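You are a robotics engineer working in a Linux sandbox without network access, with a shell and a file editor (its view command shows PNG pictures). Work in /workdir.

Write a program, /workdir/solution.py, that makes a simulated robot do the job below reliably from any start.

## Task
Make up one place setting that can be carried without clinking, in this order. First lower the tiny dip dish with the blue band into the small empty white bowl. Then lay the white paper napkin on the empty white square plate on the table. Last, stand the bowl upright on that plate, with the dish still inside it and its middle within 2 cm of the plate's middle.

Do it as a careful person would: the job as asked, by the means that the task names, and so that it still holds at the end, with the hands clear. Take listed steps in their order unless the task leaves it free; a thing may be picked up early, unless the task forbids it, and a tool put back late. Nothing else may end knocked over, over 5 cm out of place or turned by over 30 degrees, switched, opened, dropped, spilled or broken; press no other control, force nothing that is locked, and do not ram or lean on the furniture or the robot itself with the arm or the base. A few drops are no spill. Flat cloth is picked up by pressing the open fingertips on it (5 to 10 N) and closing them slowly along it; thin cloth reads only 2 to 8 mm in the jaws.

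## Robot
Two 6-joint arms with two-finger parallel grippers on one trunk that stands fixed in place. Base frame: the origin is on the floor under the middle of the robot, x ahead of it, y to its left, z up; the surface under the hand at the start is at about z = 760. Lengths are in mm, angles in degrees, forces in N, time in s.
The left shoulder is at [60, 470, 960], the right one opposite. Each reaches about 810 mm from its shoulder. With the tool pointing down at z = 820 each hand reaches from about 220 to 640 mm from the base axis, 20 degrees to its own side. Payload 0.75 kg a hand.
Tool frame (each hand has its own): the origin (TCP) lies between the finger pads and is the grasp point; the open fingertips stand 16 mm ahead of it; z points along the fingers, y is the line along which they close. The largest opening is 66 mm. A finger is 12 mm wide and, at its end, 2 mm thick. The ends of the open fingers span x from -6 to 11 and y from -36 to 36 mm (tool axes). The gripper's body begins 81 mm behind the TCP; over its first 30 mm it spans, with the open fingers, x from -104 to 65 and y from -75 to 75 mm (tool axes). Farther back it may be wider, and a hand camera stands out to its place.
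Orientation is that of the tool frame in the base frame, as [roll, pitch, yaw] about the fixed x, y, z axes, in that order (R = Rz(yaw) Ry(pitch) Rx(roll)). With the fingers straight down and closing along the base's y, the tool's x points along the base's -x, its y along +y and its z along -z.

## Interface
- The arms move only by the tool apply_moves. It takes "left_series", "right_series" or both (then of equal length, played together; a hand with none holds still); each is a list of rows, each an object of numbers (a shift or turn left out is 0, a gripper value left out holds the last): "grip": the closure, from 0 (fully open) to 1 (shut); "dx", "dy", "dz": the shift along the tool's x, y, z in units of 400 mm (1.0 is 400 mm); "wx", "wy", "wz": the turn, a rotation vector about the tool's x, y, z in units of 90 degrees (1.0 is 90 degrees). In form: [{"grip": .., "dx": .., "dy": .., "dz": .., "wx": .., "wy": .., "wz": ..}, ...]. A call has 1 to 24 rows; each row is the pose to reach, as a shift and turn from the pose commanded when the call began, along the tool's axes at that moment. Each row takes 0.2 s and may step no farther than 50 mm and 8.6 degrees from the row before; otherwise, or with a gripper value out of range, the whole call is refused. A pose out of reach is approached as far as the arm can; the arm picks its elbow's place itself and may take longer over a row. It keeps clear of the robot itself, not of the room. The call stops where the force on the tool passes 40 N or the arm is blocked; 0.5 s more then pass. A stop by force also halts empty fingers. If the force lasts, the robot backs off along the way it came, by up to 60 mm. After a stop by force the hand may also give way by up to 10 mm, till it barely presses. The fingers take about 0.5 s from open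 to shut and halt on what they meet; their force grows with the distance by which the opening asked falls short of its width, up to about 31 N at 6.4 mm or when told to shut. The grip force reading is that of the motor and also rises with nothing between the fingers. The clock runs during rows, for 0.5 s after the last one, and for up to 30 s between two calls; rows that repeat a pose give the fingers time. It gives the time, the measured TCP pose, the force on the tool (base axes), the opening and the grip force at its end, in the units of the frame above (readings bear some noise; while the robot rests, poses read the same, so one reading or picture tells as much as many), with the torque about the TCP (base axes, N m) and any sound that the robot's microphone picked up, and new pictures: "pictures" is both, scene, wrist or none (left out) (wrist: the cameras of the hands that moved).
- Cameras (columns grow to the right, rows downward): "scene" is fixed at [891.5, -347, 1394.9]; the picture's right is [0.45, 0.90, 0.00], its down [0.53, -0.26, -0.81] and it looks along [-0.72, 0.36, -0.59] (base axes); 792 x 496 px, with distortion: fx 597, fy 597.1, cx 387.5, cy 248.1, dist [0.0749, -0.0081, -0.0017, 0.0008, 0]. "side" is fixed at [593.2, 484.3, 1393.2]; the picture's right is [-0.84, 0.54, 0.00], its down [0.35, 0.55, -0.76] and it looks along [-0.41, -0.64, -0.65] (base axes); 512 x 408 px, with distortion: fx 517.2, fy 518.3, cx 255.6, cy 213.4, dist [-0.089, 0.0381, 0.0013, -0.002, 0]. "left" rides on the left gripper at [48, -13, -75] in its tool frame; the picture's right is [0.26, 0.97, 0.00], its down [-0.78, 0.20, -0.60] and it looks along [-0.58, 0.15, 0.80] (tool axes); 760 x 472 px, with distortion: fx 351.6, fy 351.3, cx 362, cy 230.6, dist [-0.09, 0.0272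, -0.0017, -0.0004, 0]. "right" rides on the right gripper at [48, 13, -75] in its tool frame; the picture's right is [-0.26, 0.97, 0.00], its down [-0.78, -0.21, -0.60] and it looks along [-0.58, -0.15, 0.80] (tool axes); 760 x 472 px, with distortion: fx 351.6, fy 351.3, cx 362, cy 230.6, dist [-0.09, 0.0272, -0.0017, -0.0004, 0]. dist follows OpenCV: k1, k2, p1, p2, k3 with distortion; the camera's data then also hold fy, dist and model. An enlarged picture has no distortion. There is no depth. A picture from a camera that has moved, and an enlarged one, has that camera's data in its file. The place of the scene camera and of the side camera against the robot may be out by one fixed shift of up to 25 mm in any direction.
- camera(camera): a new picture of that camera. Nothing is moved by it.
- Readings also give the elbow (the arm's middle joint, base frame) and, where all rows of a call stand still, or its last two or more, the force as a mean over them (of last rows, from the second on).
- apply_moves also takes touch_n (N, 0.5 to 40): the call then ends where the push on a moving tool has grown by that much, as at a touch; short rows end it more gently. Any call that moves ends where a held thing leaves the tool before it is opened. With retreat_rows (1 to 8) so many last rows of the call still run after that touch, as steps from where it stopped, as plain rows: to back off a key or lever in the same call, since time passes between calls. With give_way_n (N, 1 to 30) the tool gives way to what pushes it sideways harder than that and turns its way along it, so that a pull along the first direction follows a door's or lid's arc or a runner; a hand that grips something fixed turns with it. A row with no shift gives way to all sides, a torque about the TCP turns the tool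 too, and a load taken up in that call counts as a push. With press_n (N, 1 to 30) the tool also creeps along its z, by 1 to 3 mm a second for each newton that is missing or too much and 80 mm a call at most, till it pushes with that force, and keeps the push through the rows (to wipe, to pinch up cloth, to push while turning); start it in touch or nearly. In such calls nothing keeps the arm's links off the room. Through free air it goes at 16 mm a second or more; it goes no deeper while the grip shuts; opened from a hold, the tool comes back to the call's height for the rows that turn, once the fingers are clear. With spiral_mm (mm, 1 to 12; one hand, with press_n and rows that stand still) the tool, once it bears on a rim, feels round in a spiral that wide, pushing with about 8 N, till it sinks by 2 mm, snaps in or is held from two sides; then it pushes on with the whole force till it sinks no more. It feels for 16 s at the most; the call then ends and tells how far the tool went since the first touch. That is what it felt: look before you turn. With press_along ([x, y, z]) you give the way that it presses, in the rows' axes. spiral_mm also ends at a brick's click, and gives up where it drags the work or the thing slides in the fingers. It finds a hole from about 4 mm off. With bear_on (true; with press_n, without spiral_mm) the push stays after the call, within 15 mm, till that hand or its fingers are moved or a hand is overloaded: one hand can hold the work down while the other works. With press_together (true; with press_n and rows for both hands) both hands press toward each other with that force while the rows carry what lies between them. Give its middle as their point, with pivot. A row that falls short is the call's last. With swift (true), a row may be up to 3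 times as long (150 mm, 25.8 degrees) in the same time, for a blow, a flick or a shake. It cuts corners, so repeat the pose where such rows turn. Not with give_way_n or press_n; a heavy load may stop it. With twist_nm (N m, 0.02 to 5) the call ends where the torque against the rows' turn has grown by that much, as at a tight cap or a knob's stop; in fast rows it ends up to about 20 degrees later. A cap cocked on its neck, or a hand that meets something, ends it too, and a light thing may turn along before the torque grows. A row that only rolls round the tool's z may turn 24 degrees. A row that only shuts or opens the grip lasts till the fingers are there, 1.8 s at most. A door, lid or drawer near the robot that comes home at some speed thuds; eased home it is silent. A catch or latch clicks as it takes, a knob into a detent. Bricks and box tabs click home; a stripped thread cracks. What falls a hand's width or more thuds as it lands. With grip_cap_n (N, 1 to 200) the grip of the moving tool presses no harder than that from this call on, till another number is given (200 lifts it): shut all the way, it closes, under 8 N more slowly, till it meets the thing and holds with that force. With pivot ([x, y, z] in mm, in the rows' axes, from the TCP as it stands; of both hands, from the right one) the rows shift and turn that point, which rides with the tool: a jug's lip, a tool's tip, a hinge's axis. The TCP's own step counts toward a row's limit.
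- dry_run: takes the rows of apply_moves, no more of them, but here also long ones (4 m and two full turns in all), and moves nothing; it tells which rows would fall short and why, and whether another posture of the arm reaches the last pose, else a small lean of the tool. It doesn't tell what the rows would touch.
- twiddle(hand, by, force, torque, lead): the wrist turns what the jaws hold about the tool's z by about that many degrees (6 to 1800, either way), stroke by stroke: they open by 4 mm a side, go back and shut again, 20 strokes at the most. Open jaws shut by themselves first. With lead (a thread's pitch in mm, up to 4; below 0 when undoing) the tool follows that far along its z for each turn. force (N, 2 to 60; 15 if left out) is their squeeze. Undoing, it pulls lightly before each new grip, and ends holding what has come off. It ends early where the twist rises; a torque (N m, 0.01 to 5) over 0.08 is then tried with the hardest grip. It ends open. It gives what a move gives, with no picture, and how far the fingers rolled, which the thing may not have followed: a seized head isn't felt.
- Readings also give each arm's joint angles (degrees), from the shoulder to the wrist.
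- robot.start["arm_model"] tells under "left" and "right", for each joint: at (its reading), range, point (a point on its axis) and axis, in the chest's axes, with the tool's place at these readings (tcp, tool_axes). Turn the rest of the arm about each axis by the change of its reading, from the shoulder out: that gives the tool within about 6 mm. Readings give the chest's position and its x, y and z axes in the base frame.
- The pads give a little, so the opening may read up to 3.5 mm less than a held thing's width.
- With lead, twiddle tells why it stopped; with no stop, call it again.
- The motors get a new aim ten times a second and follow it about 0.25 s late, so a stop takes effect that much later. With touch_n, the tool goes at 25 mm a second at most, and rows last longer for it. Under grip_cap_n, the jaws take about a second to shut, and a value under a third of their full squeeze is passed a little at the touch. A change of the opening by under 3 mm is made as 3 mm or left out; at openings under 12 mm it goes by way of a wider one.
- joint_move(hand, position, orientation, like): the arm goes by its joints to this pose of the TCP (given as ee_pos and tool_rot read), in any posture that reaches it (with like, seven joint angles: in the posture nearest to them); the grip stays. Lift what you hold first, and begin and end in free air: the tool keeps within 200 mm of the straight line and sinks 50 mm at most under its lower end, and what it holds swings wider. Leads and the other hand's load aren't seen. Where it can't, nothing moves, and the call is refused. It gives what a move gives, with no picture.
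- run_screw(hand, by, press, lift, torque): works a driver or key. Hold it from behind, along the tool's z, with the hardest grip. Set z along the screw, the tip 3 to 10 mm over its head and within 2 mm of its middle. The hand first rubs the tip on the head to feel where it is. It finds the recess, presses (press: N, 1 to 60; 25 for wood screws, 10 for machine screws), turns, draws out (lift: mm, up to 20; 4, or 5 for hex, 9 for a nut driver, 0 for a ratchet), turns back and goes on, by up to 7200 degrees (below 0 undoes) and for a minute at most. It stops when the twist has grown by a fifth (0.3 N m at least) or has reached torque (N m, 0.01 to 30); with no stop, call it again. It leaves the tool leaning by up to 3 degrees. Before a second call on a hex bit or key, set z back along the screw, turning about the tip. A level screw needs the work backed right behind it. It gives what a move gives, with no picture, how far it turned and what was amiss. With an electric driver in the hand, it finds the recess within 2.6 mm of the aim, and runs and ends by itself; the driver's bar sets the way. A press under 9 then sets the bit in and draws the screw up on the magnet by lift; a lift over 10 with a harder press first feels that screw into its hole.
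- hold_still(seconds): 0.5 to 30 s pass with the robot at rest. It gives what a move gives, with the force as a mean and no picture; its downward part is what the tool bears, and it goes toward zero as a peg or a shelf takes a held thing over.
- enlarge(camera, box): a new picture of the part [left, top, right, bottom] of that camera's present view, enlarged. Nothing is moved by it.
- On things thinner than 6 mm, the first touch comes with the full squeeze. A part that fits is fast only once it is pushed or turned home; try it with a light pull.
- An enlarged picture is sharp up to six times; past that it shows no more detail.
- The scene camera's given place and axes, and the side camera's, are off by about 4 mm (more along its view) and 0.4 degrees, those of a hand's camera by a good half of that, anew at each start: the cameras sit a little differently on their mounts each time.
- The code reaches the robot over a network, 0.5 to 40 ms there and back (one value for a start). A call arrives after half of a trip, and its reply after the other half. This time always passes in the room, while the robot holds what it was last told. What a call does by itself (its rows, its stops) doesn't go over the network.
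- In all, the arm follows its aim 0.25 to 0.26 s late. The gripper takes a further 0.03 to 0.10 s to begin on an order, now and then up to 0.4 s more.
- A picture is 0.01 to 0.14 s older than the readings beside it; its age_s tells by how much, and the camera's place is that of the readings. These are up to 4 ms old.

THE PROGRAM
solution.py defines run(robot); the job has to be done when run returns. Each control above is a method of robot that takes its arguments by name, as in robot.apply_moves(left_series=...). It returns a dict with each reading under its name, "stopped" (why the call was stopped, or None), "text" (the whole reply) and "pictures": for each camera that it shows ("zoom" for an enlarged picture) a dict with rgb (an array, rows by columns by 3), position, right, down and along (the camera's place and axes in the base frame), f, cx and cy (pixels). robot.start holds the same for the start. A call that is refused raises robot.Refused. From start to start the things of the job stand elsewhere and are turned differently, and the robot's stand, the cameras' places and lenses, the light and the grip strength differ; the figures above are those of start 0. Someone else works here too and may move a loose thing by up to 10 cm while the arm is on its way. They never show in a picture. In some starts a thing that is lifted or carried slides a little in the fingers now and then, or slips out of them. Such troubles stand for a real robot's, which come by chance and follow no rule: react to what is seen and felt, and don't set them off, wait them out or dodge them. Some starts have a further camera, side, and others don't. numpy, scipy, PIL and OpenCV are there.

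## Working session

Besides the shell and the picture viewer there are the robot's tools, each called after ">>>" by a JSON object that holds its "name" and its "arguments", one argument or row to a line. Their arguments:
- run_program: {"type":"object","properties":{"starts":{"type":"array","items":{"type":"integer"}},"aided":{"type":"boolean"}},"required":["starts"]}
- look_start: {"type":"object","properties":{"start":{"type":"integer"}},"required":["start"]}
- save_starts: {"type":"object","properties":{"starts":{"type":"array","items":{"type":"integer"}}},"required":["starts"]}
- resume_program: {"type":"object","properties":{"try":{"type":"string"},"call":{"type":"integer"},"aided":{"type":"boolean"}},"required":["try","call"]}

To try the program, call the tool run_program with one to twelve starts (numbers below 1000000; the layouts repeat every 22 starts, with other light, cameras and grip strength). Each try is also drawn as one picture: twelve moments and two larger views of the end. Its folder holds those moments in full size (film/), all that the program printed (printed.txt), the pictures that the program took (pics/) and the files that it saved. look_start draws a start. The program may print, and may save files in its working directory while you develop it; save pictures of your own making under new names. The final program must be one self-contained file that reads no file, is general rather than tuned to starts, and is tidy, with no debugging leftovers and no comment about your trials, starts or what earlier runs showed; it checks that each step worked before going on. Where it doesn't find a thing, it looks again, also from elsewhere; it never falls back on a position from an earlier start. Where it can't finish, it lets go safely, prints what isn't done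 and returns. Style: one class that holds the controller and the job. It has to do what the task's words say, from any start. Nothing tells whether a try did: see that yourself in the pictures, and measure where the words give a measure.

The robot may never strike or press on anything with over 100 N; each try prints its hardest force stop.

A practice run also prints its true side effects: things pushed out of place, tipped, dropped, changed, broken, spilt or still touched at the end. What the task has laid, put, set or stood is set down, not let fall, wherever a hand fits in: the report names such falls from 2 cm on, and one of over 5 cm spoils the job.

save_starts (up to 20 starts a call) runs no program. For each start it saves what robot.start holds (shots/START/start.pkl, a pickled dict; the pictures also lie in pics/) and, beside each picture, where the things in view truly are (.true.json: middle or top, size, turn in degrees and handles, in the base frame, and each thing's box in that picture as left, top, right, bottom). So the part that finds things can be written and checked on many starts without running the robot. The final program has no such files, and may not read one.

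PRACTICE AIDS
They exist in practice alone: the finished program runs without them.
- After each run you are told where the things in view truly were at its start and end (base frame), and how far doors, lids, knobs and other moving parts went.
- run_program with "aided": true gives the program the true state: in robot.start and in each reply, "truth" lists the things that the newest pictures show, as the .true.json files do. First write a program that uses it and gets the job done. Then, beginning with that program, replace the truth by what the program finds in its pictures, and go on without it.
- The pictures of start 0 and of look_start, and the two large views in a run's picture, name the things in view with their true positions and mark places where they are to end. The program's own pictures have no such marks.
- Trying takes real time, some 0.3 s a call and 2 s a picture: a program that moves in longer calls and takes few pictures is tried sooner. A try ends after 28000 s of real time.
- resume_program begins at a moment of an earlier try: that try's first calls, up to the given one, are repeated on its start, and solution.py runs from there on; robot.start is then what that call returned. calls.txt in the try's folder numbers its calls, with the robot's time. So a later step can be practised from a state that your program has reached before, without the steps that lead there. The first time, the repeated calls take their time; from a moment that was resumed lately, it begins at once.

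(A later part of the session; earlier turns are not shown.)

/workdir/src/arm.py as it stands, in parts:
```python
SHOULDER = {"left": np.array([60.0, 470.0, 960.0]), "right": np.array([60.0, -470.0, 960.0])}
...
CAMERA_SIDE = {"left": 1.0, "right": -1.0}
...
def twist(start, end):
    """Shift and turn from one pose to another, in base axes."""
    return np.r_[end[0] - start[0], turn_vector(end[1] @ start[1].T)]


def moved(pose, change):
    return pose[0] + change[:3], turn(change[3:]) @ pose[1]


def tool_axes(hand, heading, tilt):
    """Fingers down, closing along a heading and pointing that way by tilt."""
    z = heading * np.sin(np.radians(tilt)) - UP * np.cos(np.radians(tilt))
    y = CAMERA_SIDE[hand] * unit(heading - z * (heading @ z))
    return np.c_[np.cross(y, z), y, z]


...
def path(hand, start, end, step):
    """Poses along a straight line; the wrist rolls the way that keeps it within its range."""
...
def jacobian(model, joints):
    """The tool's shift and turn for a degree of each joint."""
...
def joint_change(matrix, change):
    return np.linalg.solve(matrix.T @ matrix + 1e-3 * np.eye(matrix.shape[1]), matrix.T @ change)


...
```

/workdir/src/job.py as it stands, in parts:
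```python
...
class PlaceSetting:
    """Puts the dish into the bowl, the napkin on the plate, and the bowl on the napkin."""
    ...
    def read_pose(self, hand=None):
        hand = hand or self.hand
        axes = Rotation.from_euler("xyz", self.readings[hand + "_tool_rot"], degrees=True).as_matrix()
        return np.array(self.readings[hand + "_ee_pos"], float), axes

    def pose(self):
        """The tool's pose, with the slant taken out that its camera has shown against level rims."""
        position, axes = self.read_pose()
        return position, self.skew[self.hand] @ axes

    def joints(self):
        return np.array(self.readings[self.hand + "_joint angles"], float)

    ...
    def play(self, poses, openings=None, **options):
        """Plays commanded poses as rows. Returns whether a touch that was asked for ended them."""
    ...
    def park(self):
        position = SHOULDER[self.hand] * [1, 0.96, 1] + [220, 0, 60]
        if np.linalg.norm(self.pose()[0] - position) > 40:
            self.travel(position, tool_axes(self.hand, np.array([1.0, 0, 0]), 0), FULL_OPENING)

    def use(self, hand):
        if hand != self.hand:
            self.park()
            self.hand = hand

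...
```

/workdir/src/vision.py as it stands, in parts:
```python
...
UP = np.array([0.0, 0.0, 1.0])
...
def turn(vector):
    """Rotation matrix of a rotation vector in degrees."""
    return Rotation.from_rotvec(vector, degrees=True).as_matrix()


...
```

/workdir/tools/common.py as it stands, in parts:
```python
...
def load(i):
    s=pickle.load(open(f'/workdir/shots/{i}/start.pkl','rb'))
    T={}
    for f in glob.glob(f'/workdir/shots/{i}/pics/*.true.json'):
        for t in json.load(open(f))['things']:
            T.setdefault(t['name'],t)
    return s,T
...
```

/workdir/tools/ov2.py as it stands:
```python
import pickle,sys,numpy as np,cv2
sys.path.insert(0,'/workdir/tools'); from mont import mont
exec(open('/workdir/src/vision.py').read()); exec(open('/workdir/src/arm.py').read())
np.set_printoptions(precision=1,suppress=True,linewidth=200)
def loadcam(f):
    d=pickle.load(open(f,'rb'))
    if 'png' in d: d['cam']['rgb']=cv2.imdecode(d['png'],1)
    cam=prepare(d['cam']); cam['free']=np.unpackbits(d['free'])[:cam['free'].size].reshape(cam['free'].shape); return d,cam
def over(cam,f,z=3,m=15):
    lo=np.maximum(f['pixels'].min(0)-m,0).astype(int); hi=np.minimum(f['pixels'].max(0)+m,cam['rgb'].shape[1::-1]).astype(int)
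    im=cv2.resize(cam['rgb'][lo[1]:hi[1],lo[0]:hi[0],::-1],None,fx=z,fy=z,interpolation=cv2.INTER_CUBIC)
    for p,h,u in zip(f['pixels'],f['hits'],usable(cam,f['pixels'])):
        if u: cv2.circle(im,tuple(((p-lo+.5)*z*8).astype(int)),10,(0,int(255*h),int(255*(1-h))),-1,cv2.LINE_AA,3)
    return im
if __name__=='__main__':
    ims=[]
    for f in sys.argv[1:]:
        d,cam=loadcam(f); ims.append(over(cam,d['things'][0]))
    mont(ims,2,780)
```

>>> {"name": "run_program", "arguments": {
  "starts": [0,14],
  "aided": true
}}

```text
start 0: the program ran to its end; ended at 165 s after 89 calls; force stops 0; side effects: none; picture: runs/015_start0/film.png
truly, at the start (base frame, mm): dip dish middle [514.0, 39.0, 775.0], turned -154.0 degrees; small bowl middle [364.0, 113.0, 788.0], turned -164.0 degrees; paper napkin middle [390.0, -340.0, 761.0], its own corners [[329.0, -305.0, 760.0], [349.0, -397.0, 760.0], [445.0, -379.0, 760.0], [427.0, -286.0, 761.0]], 100% lying open; plate at the table edge middle [335.0, -156.0, 770.0], turned 84.0 degrees; wrapper roller handle middle [259.0, 270.0, 817.0], turned to -0.0 degrees (shut 0.0, open 30.0); dough disc middle [412.0, 328.0, 765.0]; wrapper roller middle [241.0, 394.0, 780.0], turned to 0.0 degrees (shut 0.0, open 360.0); dough disc middle [347.0, 405.0, 765.0]
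truly, at the end (base frame, mm): dip dish middle [514.0, 39.0, 775.0], turned -154.0 degrees; small bowl middle [364.0, 113.0, 788.0], turned -164.0 degrees; paper napkin middle [390.0, -340.0, 761.0], its own corners [[329.0, -305.0, 760.0], [349.0, -397.0, 760.0], [445.0, -379.0, 760.0], [427.0, -286.0, 761.0]], 100% lying open; plate at the table edge middle [335.0, -156.0, 770.0], turned 84.0 degrees; flour bowl middle [727.0, 133.0, 790.0], turned -90.0 degrees; dough disc middle [412.0, 328.0, 765.0]; chopsticks middle [460.0, -660.0, 764.0], turned -2.0 degrees; wrapper roller handle middle [259.0, 270.0, 817.0], turned to -0.0 degrees (shut 0.0, open 30.0); teaspoon middle [500.0, -580.0, 767.0], turned -10.0 degrees; dumpling middle [705.0, -334.0, 774.0]; dough piece middle [622.0, 426.0, 772.0]; dumpling middle [743.0, -328.0, 773.0]; dough piece middle [767.0, 380.0, 772.0]; dough piece middle [654.0, 434.0, 771.0]; dough piece middle [798.0, 376.0, 773.0]; dough disc middle [347.0, 405.0, 765.0]
truly, parts that move: wrapper roller handle turns from 0 (shut) to 30 (open) degrees: -0 at the start, -0 to -0 on the way, -0 at the end; wrapper roller turns from 0 (shut) to 360 (open) degrees: 0 at the start, 0 to 0 on the way, 0 at the end; wrapper roller swivel turns from 0 (shut) to 360 (open) degrees: 0 at the start, 0 to 0 on the way, 0 at the end

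start 14: the program crashed; ended at 42 s after 22 calls; force stops 0; side effects: none; picture: runs/015_start14/film.png
truly, at the start (base frame, mm): dip dish middle [661.0, -161.0, 775.0], turned -14.0 degrees; small bowl middle [406.0, 1.0, 788.0], turned -83.0 degrees; paper napkin middle [390.0, -440.0, 761.0], its own corners [[329.0, -405.0, 760.0], [349.0, -497.0, 760.0], [445.0, -479.0, 760.0], [427.0, -386.0, 761.0]], 100% lying open; plate at the table edge middle [415.0, -214.0, 770.0], turned -178.0 degrees; wrapper roller handle middle [259.0, 170.0, 817.0], turned to -0.0 degrees (shut 0.0, open 30.0); dough disc middle [412.0, 228.0, 765.0]; wrapper roller middle [241.0, 294.0, 780.0], turned to 0.0 degrees (shut 0.0, open 360.0); dough disc middle [347.0, 305.0, 765.0]; dumpling middle [705.0, -434.0, 774.0]; flour bowl middle [727.0, 33.0, 790.0], turned -90.0 degrees; dumpling middle [714.0, -507.0, 773.0]; dumpling middle [743.0, -428.0, 773.0]; teaspoon middle [500.0, -680.0, 767.0], turned -10.0 degrees
truly, at the end (base frame, mm): dip dish middle [661.0, -161.0, 775.0], turned -14.0 degrees; small bowl middle [353.0, 10.0, 788.0], turned -83.0 degrees; paper napkin middle [390.0, -440.0, 761.0], its own corners [[329.0, -405.0, 760.0], [349.0, -497.0, 760.0], [445.0, -479.0, 760.0], [427.0, -386.0, 761.0]], 100% lying open; plate at the table edge middle [415.0, -214.0, 770.0], turned -178.0 degrees; wrapper roller handle middle [259.0, 170.0, 817.0], turned to -0.0 degrees (shut 0.0, open 30.0); dough disc middle [412.0, 228.0, 765.0]; wrapper roller middle [241.0, 294.0, 780.0], turned to 0.0 degrees (shut 0.0, open 360.0); dough disc middle [347.0, 305.0, 765.0]; flour bowl middle [727.0, 33.0, 790.0], turned -90.0 degrees
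truly, parts that move: wrapper roller handle turns from 0 (shut) to 30 (open) degrees: -0 at the start, -0 to -0 on the way, -0 at the end; wrapper roller turns from 0 (shut) to 360 (open) degrees: 0 at the start, 0 to 0 on the way, 0 at the end
Traceback (most recent call last):
  File "solution.py", line 1050, in run
    s.travel(p,ax,66); c0=s.command[hand]; J=jacobian(model,s.joints())
    ~~~~~~~~^^^^^^^^^
  File "solution.py", line 545, in travel
    self.move(within_reach(self.hand, position, axes), axes, opening=opening)
    ~~~~~~~~~^^^^^^^^^^^^^^^^^^^^^^^^^^^^^^^^^^^^^^^^^^^^^^^^^^^^^^^^^^^^^^^^
  File "solution.py", line 538, in move
    self.follow([(position, self.pose()[1] if axes is None else axes)], **options)
    ~~~~~~~~~~~^^^^^^^^^^^^^^^^^^^^^^^^^^^^^^^^^^^^^^^^^^^^^^^^^^^^^^^^^^^^^^^^^^^
  File "solution.py", line 529, in follow
    self.play(commands, None if opening is None else [opening] * len(commands))
    ~~~~~~~~~^^^^^^^^^^^^^^^^^^^^^^^^^^^^^^^^^^^^^^^^^^^^^^^^^^^^^^^^^^^^^^^^^^
  File "solution.py", line 513, in play
    raise Setback(stopped or "a pose was out of reach")
<run_path>.Setback: a pose was out of reach
```

```bash
cd /workdir && python3 - <<'E'
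import pickle,numpy as np
np.set_printoptions(precision=2,suppress=True,linewidth=200)
D,m=pickle.load(open('runs/015_start0/lag.pkl','rb'))
k=[0,1,3,4,5,6]
for d in D:
    if d['dist']!=450 or d['dq'][1]*d['dq'][0]>0 or 1:
        print(d['hand'][0],d['dist'],'+' if d['dq'][0]>0 else '-','+' if d['dq'][1]>0 else '-','lag',d['lag'][k],'mv',d['moved'][[1,3]],'creep %.2f'%abs(d['creep']).max(),'q',d['q'][[1,3,5]].astype(int),'dz/dq %.1f %.1f'%(d['J'][2,1],d['J'][2,3]))
E
```

```text
r 330 + + lag [ 0.46  0.9   0.14 -0.84  0.18  1.05] mv [2.6 2.1] creep 0.30 q [  6 122  56] dz/dq -5.4 -3.8
r 330 - - lag [-0.18 -1.12 -0.41 -0.89 -0.38  0.31] mv [-3.7 -3.3] creep 0.30 q [  3 118  53] dz/dq -6.0 -4.7
r 330 + + lag [ 0.21  0.55  0.49 -0.61  0.29  0.76] mv [3.8 3.1] creep 0.10 q [  6 121  56] dz/dq -5.5 -3.8
r 450 + + lag [ 0.23  0.74  0.38 -0.35  0.12  0.64] mv [3.2 0.7] creep 0.10 q [ 20 103  48] dz/dq -7.6 -4.9
r 450 + - lag [-0.01 -1.53  0.48 -0.18 -0.29 -0.12] mv [-3.3  0.2] creep 0.00 q [ 16 103  48] dz/dq -7.7 -5.2
r 450 - - lag [-0.12 -0.9  -0.38 -0.31 -0.49 -0.06] mv [-0.3 -3.3] creep 0.20 q [ 16 100  45] dz/dq -8.2 -5.7
r 450 - + lag [ 0.07  0.5  -0.18 -0.38  0.02  0.46] mv [ 3.5 -0.1] creep 0.10 q [ 20 100  45] dz/dq -8.2 -5.4
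r 450 + + lag [ 0.21  0.61  0.47 -0.19  0.47  0.43] mv [0.2 3.2] creep 0.10 q [ 20 103  47] dz/dq -7.7 -4.9
r 450 + - lag [ 0.16 -1.21  0.33 -0.25 -0.27  0.3 ] mv [-3.8  0.4] creep 0.10 q [ 16 103  48] dz/dq -7.7 -5.2
r 560 + + lag [ 0.12  0.74 -0.08  0.39  0.23 -0.  ] mv [3.4 0.5] creep 0.10 q [40 70 62] dz/dq -9.5 -5.3
r 560 - - lag [-0.13 -2.   -0.23  0.05 -0.27 -0.15] mv [-2.8 -3.5] creep 0.20 q [37 66 59] dz/dq -10.0 -6.0
r 560 + + lag [0.1  0.47 0.23 0.47 0.29 0.26] mv [3.  3.5] creep 0.10 q [40 70 62] dz/dq -9.5 -5.3
r 620 + + lag [ 0.19  0.34  0.57  0.29 -0.07  0.27] mv [2.8 1.3] creep 0.10 q [51 50 65] dz/dq -10.6 -5.9
r 620 - - lag [-0.25 -2.72  0.86  0.04 -1.09 -0.46] mv [-2.4 -3.9] creep 0.10 q [49 46 62] dz/dq -11.1 -6.5
r 620 + + lag [ 0.16  0.17  0.84  0.21 -0.47  0.15] mv [2.7 3.6] creep 0.00 q [51 50 65] dz/dq -10.6 -5.9
r 670 + + lag [ 0.19  0.23  0.78 -0.05 -0.22  0.29] mv [3.2 0.1] creep 0.10 q [53 50 49] dz/dq -11.5 -6.7
r 670 - - lag [-0.04 -2.57  0.52 -0.78 -0.97  0.34] mv [-2.5 -3.6] creep 0.30 q [51 46 46] dz/dq -11.9 -7.2
r 670 + + lag [ 0.25  0.34  0.23 -0.28  0.03  0.55] mv [2.5 4.2] creep 0.00 q [53 50 49] dz/dq -11.5 -6.6
l 330 + + lag [ 0.05  0.65  0.44 -0.46  0.33  0.71] mv [2.2 2. ] creep 0.10 q [  6 121  56] dz/dq -5.5 -3.8
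l 330 - - lag [-0.1  -0.8  -0.77 -0.91 -0.17  0.4 ] mv [-3.9 -2.9] creep 0.10 q [  2 118  53] dz/dq -6.0 -4.7
l 330 + + lag [ 0.16  0.79  0.53 -0.35  0.19  0.44] mv [3.9 2.7] creep 0.20 q [  6 121  56] dz/dq -5.5 -3.8
l 450 + + lag [ 0.22  0.53  0.44 -0.23  0.16  0.52] mv [3.4 0.3] creep 0.10 q [ 20 103  48] dz/dq -7.6 -4.8
l 450 + - lag [ 0.23 -1.48  0.55 -0.45 -0.24  0.72] mv [-3.5  0.2] creep 0.20 q [ 16 103  48] dz/dq -7.7 -5.2
l 450 - - lag [-0.25 -0.93 -0.52 -0.2  -0.23 -0.23] mv [-0.1 -3.1] creep 0.10 q [ 16 100  45] dz/dq -8.2 -5.7
l 450 - + lag [ 0.05  0.68 -0.31 -0.58  0.05  0.47] mv [ 3.4 -0.1] creep 0.10 q [ 19 100  45] dz/dq -8.1 -5.4
l 450 + + lag [ 0.13  0.69  0.39 -0.12  0.05  0.56] mv [0.2 3.2] creep 0.10 q [ 20 103  48] dz/dq -7.6 -4.9
l 450 + - lag [ 0.02 -1.38  0.34 -0.02 -0.03  0.29] mv [-3.4  0.2] creep 0.10 q [ 16 103  48] dz/dq -7.7 -5.2
l 560 + + lag [-0.01  0.6   0.24  0.35  0.25 -0.02] mv [ 3.5 -0.2] creep 0.00 q [40 70 62] dz/dq -9.5 -5.4
l 560 - - lag [-0.29 -1.77 -0.62  0.34 -0.41 -0.23] mv [-3. -3.] creep 0.20 q [37 67 59] dz/dq -10.0 -6.0
l 560 + + lag [0.16 0.46 0.57 0.29 0.15 0.37] mv [3. 3.] creep 0.00 q [40 69 62] dz/dq -9.6 -5.4
l 620 + + lag [ 0.16  0.39  0.6   0.29 -0.01  0.35] mv [3.1 0.1] creep 0.10 q [51 50 65] dz/dq -10.6 -5.9
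l 620 - - lag [-0.11 -2.07 -0.55 -0.15 -0.31 -0.13] mv [-2.9 -2.7] creep 0.40 q [48 48 62] dz/dq -11.1 -6.5
l 620 + + lag [ 0.04 -0.15  1.81  0.22 -0.67  0.23] mv [3.4 1.7] creep 0.10 q [51 49 65] dz/dq -10.7 -5.9
l 670 + + lag [ 0.11  0.32  0.38 -0.15  0.09  0.03] mv [2.6 1.4] creep 0.20 q [53 49 49] dz/dq -11.5 -6.7
l 670 - - lag [-0.14 -2.79  1.01 -0.38 -1.28 -0.07] mv [-2.2 -4.5] creep 0.30 q [51 45 47] dz/dq -12.0 -7.2
l 670 + + lag [0.07 0.28 0.35 0.09 0.04 0.16] mv [2.2 4.9] creep 0.20 q [53 49 49] dz/dq -11.5 -6.6
```

```bash
cd /workdir && cat > src/exp_lag.py <<'E'

import pickle
np.set_printoptions(precision=1,suppress=True,linewidth=200)
def rebase(s,pose):
    s.readings=s.robot.joint_move(hand=s.hand,position=list(map(float,pose[0])),orientation=list(map(float,Rotation.from_matrix(pose[1]).as_euler('xyz',degrees=True))),like=list(map(float,s.joints())))
    s.command[s.hand]=pose
def run(robot):
    s=PlaceSetting(robot); D=[]; s.hand='left'; s.park(); s.hand='right'
    p=s.read_pose(); t=s.readings['t']; rebase(s,p); print('dt',s.readings['t']-t,twist(s.read_pose(),p),s.readings['text'][:200])
    a=(np.array([330,-300,1000.]),tool_axes('right',np.array([.8,.6,0]),0)); b=(np.array([500,-150,950.]),a[1])
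    for k in range(4):
        s.play(path('right',s.command['right'],b,35)); e=twist(s.read_pose(),b); s.play(path('right',b,a,35)); print(e,twist(s.read_pose(),a))
    for hand in('right','left'):
        s.use(hand); model=robot.start['arm_model'][hand]
        for dist,tilt,bear,z in((330,0,20,930),(450,13,40,930),(520,0,50,930),(560,13,60,930),(600,18,55,930),(640,30,40,930)):
            h=turn(UP*-CAMERA_SIDE[hand]*bear)@[1,0,0]; ax=tool_axes(hand,h,tilt); p=SHOULDER[hand]+h*dist; p[2]=z
            try:
              rebase(s,(p,ax)); c0=s.command[hand]; J=jacobian(model,s.joints())
              for sign in(-1,1,-1):
                dq=sign*np.array([1.5,2.6,0,2.0,1.5,1.5,1.5])+[0,-1,0,2,0,0,0]; q0=s.joints(); cur=twist(c0,s.command[hand])
                s.play([moved(c0,cur+(J@dq-cur)*k/8) for k in range(1,9)])
                D.append(dict(hand=hand,dist=dist,sign=sign,q=s.joints(),cmd=s.command[hand],read=s.read_pose(),elbow=s.readings[hand+'_elbow']))
            except Exception as e: print(dist,e)
    pickle.dump((D,robot.start['arm_model']),open('lag.pkl','wb'))
E
cat src/vision.py src/arm.py src/job.py src/exp_lag.py > solution.py
```

```text
(no output)
```

>>> {"name": "run_program", "arguments": {
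  "starts": [2,3]
}}

```text
start 2: the program ran to its end; ended at 116 s after 59 calls; force stops 0; side effects: none; picture: runs/016_start2/film.png
truly, at the start (base frame, mm): dip dish middle [556.0, 144.0, 775.0], turned -7.0 degrees; small bowl middle [355.0, 161.0, 788.0], turned 150.0 degrees; paper napkin middle [440.0, -240.0, 761.0], its own corners [[379.0, -205.0, 760.0], [399.0, -297.0, 760.0], [495.0, -279.0, 760.0], [477.0, -186.0, 761.0]], 100% lying open; plate at the table edge middle [398.0, -68.0, 770.0], turned -171.0 degrees; wrapper roller handle middle [308.0, 370.0, 817.0], turned to -0.0 degrees (shut 0.0, open 30.0); dough disc middle [462.0, 428.0, 765.0]; wrapper roller middle [291.0, 494.0, 780.0], turned to 0.0 degrees (shut 0.0, open 360.0); dough disc middle [397.0, 505.0, 765.0]
truly, at the end (base frame, mm): dip dish middle [556.0, 144.0, 775.0], turned -7.0 degrees; small bowl middle [355.0, 161.0, 788.0], turned 150.0 degrees; paper napkin middle [440.0, -240.0, 761.0], its own corners [[379.0, -205.0, 760.0], [399.0, -297.0, 760.0], [495.0, -279.0, 760.0], [477.0, -186.0, 761.0]], 100% lying open; plate at the table edge middle [398.0, -68.0, 770.0], turned -171.0 degrees; flour bowl middle [777.0, 233.0, 790.0], turned -90.0 degrees; chopsticks middle [510.0, -560.0, 764.0], turned -2.0 degrees; teaspoon middle [550.0, -480.0, 767.0], turned -10.0 degrees; dough disc middle [462.0, 428.0, 765.0]; wrapper roller handle middle [308.0, 370.0, 817.0], turned to -0.0 degrees (shut 0.0, open 30.0); dumpling middle [793.0, -227.0, 773.0]; dumpling middle [832.0, -232.0, 773.0]
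truly, parts that move: wrapper roller handle turns from 0 (shut) to 30 (open) degrees: -0 at the start, -0 to -0 on the way, -0 at the end; wrapper roller turns from 0 (shut) to 360 (open) degrees: 0 at the start, 0 to 0 on the way, 0 at the end; wrapper roller swivel turns from 0 (shut) to 360 (open) degrees: 0 at the start, 0 to 0 on the way, 0 at the end
dt 0.7000000000000002 [ 0.1  0.1  1.5  0.2 -0.2 -0. ] t: 4.7
left_ee_pos: [278.5, 450.7, 1021.2]
left_tool_rot: [179.7, 0.3, 89.8]
left_wrist_force: [12.0, -1.9, 5.4]
left_wrist_torque: [0.06, 0.41, 0.03]
left_grip_width: 66.0
left_gripper_force: 0.1
lef
[ 2.8  0.5  7.9  0.5 -0.7  0.1] [-2.1 -1.5  9.6  0.7 -1.1 -0.2]
[ 1.6  3.2  8.6  0.7 -1.   0.1] [-1.7 -3.   8.2  0.7 -1.1 -0. ]
[ 2.4  2.8  7.4  0.6 -0.9 -0. ] [-3.7 -3.5  8.9  0.9 -1.2 -0.1]
[ 3.1  4.9  7.5  0.5 -0.7 -0.1] [-2.  -2.1  9.1  0.8 -1.2 -0.1]

start 3: the program ran to its end; ended at 116 s after 59 calls; force stops 0; side effects: none; picture: runs/016_start3/film.png
truly, at the start (base frame, mm): dip dish middle [558.0, -11.0, 775.0], turned -145.0 degrees; small bowl middle [281.0, 63.0, 788.0], turned 122.0 degrees; paper napkin middle [390.0, -340.0, 761.0], its own corners [[329.0, -305.0, 760.0], [349.0, -397.0, 760.0], [445.0, -379.0, 760.0], [427.0, -286.0, 761.0]], 100% lying open; plate at the table edge middle [358.0, -142.0, 770.0], turned -89.0 degrees; wrapper roller handle middle [258.0, 270.0, 817.0], turned to -0.0 degrees (shut 0.0, open 30.0); dough disc middle [412.0, 328.0, 765.0]; wrapper roller middle [241.0, 394.0, 780.0], turned to 0.0 degrees (shut 0.0, open 360.0); dough disc middle [347.0, 405.0, 765.0]
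truly, at the end (base frame, mm): dip dish middle [558.0, -11.0, 775.0], turned -145.0 degrees; small bowl middle [281.0, 63.0, 788.0], turned 122.0 degrees; paper napkin middle [390.0, -340.0, 761.0], its own corners [[329.0, -305.0, 760.0], [349.0, -397.0, 760.0], [445.0, -379.0, 760.0], [427.0, -286.0, 761.0]], 100% lying open; plate at the table edge middle [358.0, -142.0, 770.0], turned -89.0 degrees; flour bowl middle [727.0, 133.0, 790.0], turned -90.0 degrees; dough disc middle [412.0, 328.0, 765.0]; chopsticks middle [460.0, -660.0, 764.0], turned -2.0 degrees; teaspoon middle [500.0, -580.0, 767.0], turned -10.0 degrees; wrapper roller handle middle [258.0, 270.0, 817.0], turned to -0.0 degrees (shut 0.0, open 30.0); dough piece middle [622.0, 426.0, 772.0]; dough piece middle [767.0, 380.0, 772.0]; dough piece middle [654.0, 434.0, 771.0]; dough piece middle [798.0, 376.0, 773.0]; dough piece middle [629.0, 462.0, 771.0]; dough piece middle [726.0, 437.0, 771.0]; dough piece middle [552.0, 471.0, 772.0]
truly, parts that move: wrapper roller handle turns from 0 (shut) to 30 (open) degrees: -0 at the start, -0 to -0 on the way, -0 at the end; wrapper roller turns from 0 (shut) to 360 (open) degrees: 0 at the start, 0 to 0 on the way, 0 at the end; wrapper roller swivel turns from 0 (shut) to 360 (open) degrees: 0 at the start, 0 to 0 on the way, 0 at the end
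dt 0.7000000000000002 [-0.1  0.   1.5  0.2 -0.2 -0. ] t: 5.3
left_ee_pos: [278.8, 450.5, 1021.1]
left_tool_rot: [179.3, 1.2, 89.9]
left_wrist_force: [10.9, -2.4, 1.6]
left_wrist_torque: [0.05, -0.32, 0.01]
left_grip_width: 66.0
left_gripper_force: 0.1
le
[ 2.8  1.   7.   0.7 -0.7  0.3] [-0.5 -2.1  9.3  0.8 -1.  -0.3]
[ 2.2  3.1  6.7  0.5 -0.6  0.1] [-2.6 -3.8  9.7  0.5 -0.9 -0. ]
[ 1.8  3.3 10.3  0.7 -0.8  0.1] [-1.8 -3.2  7.5  0.6 -0.9 -0.1]
[ 0.3  1.   8.6  0.6 -0.5  0.1] [-1.3 -3.3  9.5  0.8 -1.2 -0.2]
```

```bash
cd /workdir && cat > tools/t_lag.py <<'E'
import sys,pickle; sys.path.insert(0,'/workdir/tools')
from ov2 import *
np.set_printoptions(precision=2,suppress=True,linewidth=200)
def fk(model,q):
    frame,shift=np.eye(3),np.zeros(3)
    for axis,point,ch in zip(np.array(model['axis']),np.array(model['point']),q-model['at']):
        spin=turn(axis*ch); frame,shift=frame@spin,shift+frame@(point-spin@point)
    return frame@model['tcp']+shift+[0,0,960],frame@np.array(model['tool_axes']).T
def ik(model,pose,q):
    for _ in range(8): q=q+joint_change(jacobian(model,q),twist(fk(model,q),pose))
    return q
for r in sys.argv[1:]:
    D,M=pickle.load(open(r+'/lag.pkl','rb')); k=[0,1,3,4,5,6]
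    for i in range(0,len(D),3):
        L=[]
        for d in D[i:i+3]:
            m=M[d['hand']]; q=ik(m,d['read'],d['q']); L.append(ik(m,d['cmd'],q)-q)
        lo,hi=(L[0]+L[2])/2,L[1]
        print(d['hand'][0],d['dist'],'sag',((lo+hi)/2)[k],'fr',((hi-lo)/2)[k],'q',d['q'][[1,3,5]].astype(int),'fk',twist(fk(m,d['q']),d['read'])[:3].round(0))
E
python3 tools/t_lag.py runs/016_start2 runs/016_start3
```

```text
r 330 sag [ 0.01 -0.97 -0.11  0.07 -0.07 -0.17] fr [ 0.09  1.    0.28  0.22  0.28 -0.06] q [ -1 116  62] fk [-0. -0. -0.]
r 450 sag [ 0.07 -1.2  -0.32 -0.05 -0.1   0.2 ] fr [0.09 1.1  0.44 0.2  0.27 0.06] q [12 99 53] fk [-0. -0.  0.]
r 520 sag [ 0.02 -1.71 -0.12 -0.03 -0.23  0.09] fr [0.16 1.26 0.43 0.03 0.15 0.32] q [35 61 81] fk [-0. -0. -1.]
r 560 sag [-0.01 -1.42 -0.4   0.21  0.09 -0.1 ] fr [ 0.12  1.32  0.29  0.21  0.2  -0.06] q [34 65 66] fk [ 0. -0.  0.]
r 600 sag [-0.01 -1.65 -0.3   0.1  -0.13  0.15] fr [0.15 1.41 0.43 0.23 0.24 0.17] q [40 55 65] fk [ 1. -0.  0.]
r 640 sag [-0.03 -1.77 -0.3   0.13 -0.18  0.12] fr [0.08 1.49 0.24 0.19 0.31 0.06] q [41 56 51] fk [-0.  0.  0.]
l 330 sag [-0.07 -0.93 -0.23  0.08 -0.15 -0.12] fr [0.11 1.01 0.39 0.18 0.29 0.18] q [ -1 116  62] fk [-0.  0. -0.]
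l 450 sag [-0.02 -1.17 -0.38  0.1  -0.05  0.07] fr [0.21 1.25 0.24 0.29 0.5  0.11] q [12 99 53] fk [-0. -0. -0.]
l 520 sag [ 0.01 -1.52 -0.37  0.    0.01 -0.03] fr [0.21 1.34 0.36 0.02 0.36 0.38] q [35 62 81] fk [-0.  0. -1.]
l 560 sag [-0.03 -1.55 -0.32  0.11 -0.06  0.08] fr [0.19 1.43 0.29 0.04 0.39 0.29] q [34 64 66] fk [-0. -0. -0.]
l 600 sag [ 0.   -1.64 -0.29 -0.01 -0.1   0.04] fr [0.2  1.41 0.27 0.16 0.35 0.08] q [40 54 65] fk [ 0.  0. -0.]
l 640 sag [-0.03 -1.56 -0.6   0.15  0.14  0.1 ] fr [0.19 1.54 0.09 0.01 0.49 0.23] q [41 56 50] fk [-0. -0. -1.]
r 330 sag [ 0.04 -0.82 -0.18  0.11 -0.07  0.05] fr [0.17 0.78 0.32 0.1  0.08 0.18] q [ -1 116  62] fk [-0.  0. -0.]
r 450 sag [-0.   -1.07 -0.4   0.14  0.05 -0.02] fr [0.12 0.99 0.31 0.12 0.31 0.29] q [12 99 53] fk [-0.  0.  0.]
r 520 sag [ 0.03 -1.48 -0.28  0.11 -0.12  0.07] fr [0.2  1.2  0.21 0.19 0.25 0.13] q [34 62 81] fk [ 0. -0.  0.]
r 560 sag [-0.02 -1.38 -0.6   0.12 -0.03  0.12] fr [0.17 1.24 0.13 0.15 0.41 0.21] q [33 65 66] fk [-0. -0.  0.]
r 600 sag [ 0.07 -1.71 -0.24 -0.11 -0.1   0.21] fr [0.18 1.16 0.25 0.12 0.34 0.11] q [40 55 65] fk [-0.  0. -0.]
r 640 sag [-0.01 -1.66 -0.3   0.17 -0.39  0.03] fr [ 0.03  1.27  0.37  0.34  0.11 -0.15] q [41 56 51] fk [ 0. -0.  0.]
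l 330 sag [ 0.04 -0.84 -0.16  0.04 -0.17  0.07] fr [0.1  0.85 0.31 0.24 0.3  0.06] q [ -1 116  63] fk [ 0.  0. -0.]
l 450 sag [ 0.03 -1.24 -0.24  0.04 -0.12  0.01] fr [ 0.35  1.06  0.19 -0.14  0.44  0.49] q [12 99 53] fk [-0.  0.  0.]
l 520 sag [-0.03 -1.45 -0.27  0.12  0.11 -0.02] fr [0.17 1.23 0.16 0.2  0.3  0.32] q [35 62 81] fk [ 0. -0.  0.]
l 560 sag [-0.02 -1.63 -0.05  0.13 -0.23 -0.09] fr [0.13 1.25 0.22 0.27 0.32 0.14] q [34 64 66] fk [ 0.  1. -0.]
l 600 sag [ 0.02 -1.69 -0.12  0.01 -0.19 -0.01] fr [ 0.12  1.14  0.38  0.18 -0.11 -0.03] q [40 54 65] fk [ 0. -0. -0.]
l 640 sag [-0.06 -1.68 -0.33  0.17 -0.12 -0.02] fr [ 0.11  1.25  0.33  0.26  0.14 -0.14] q [41 56 50] fk [-0.  0. -0.]
```

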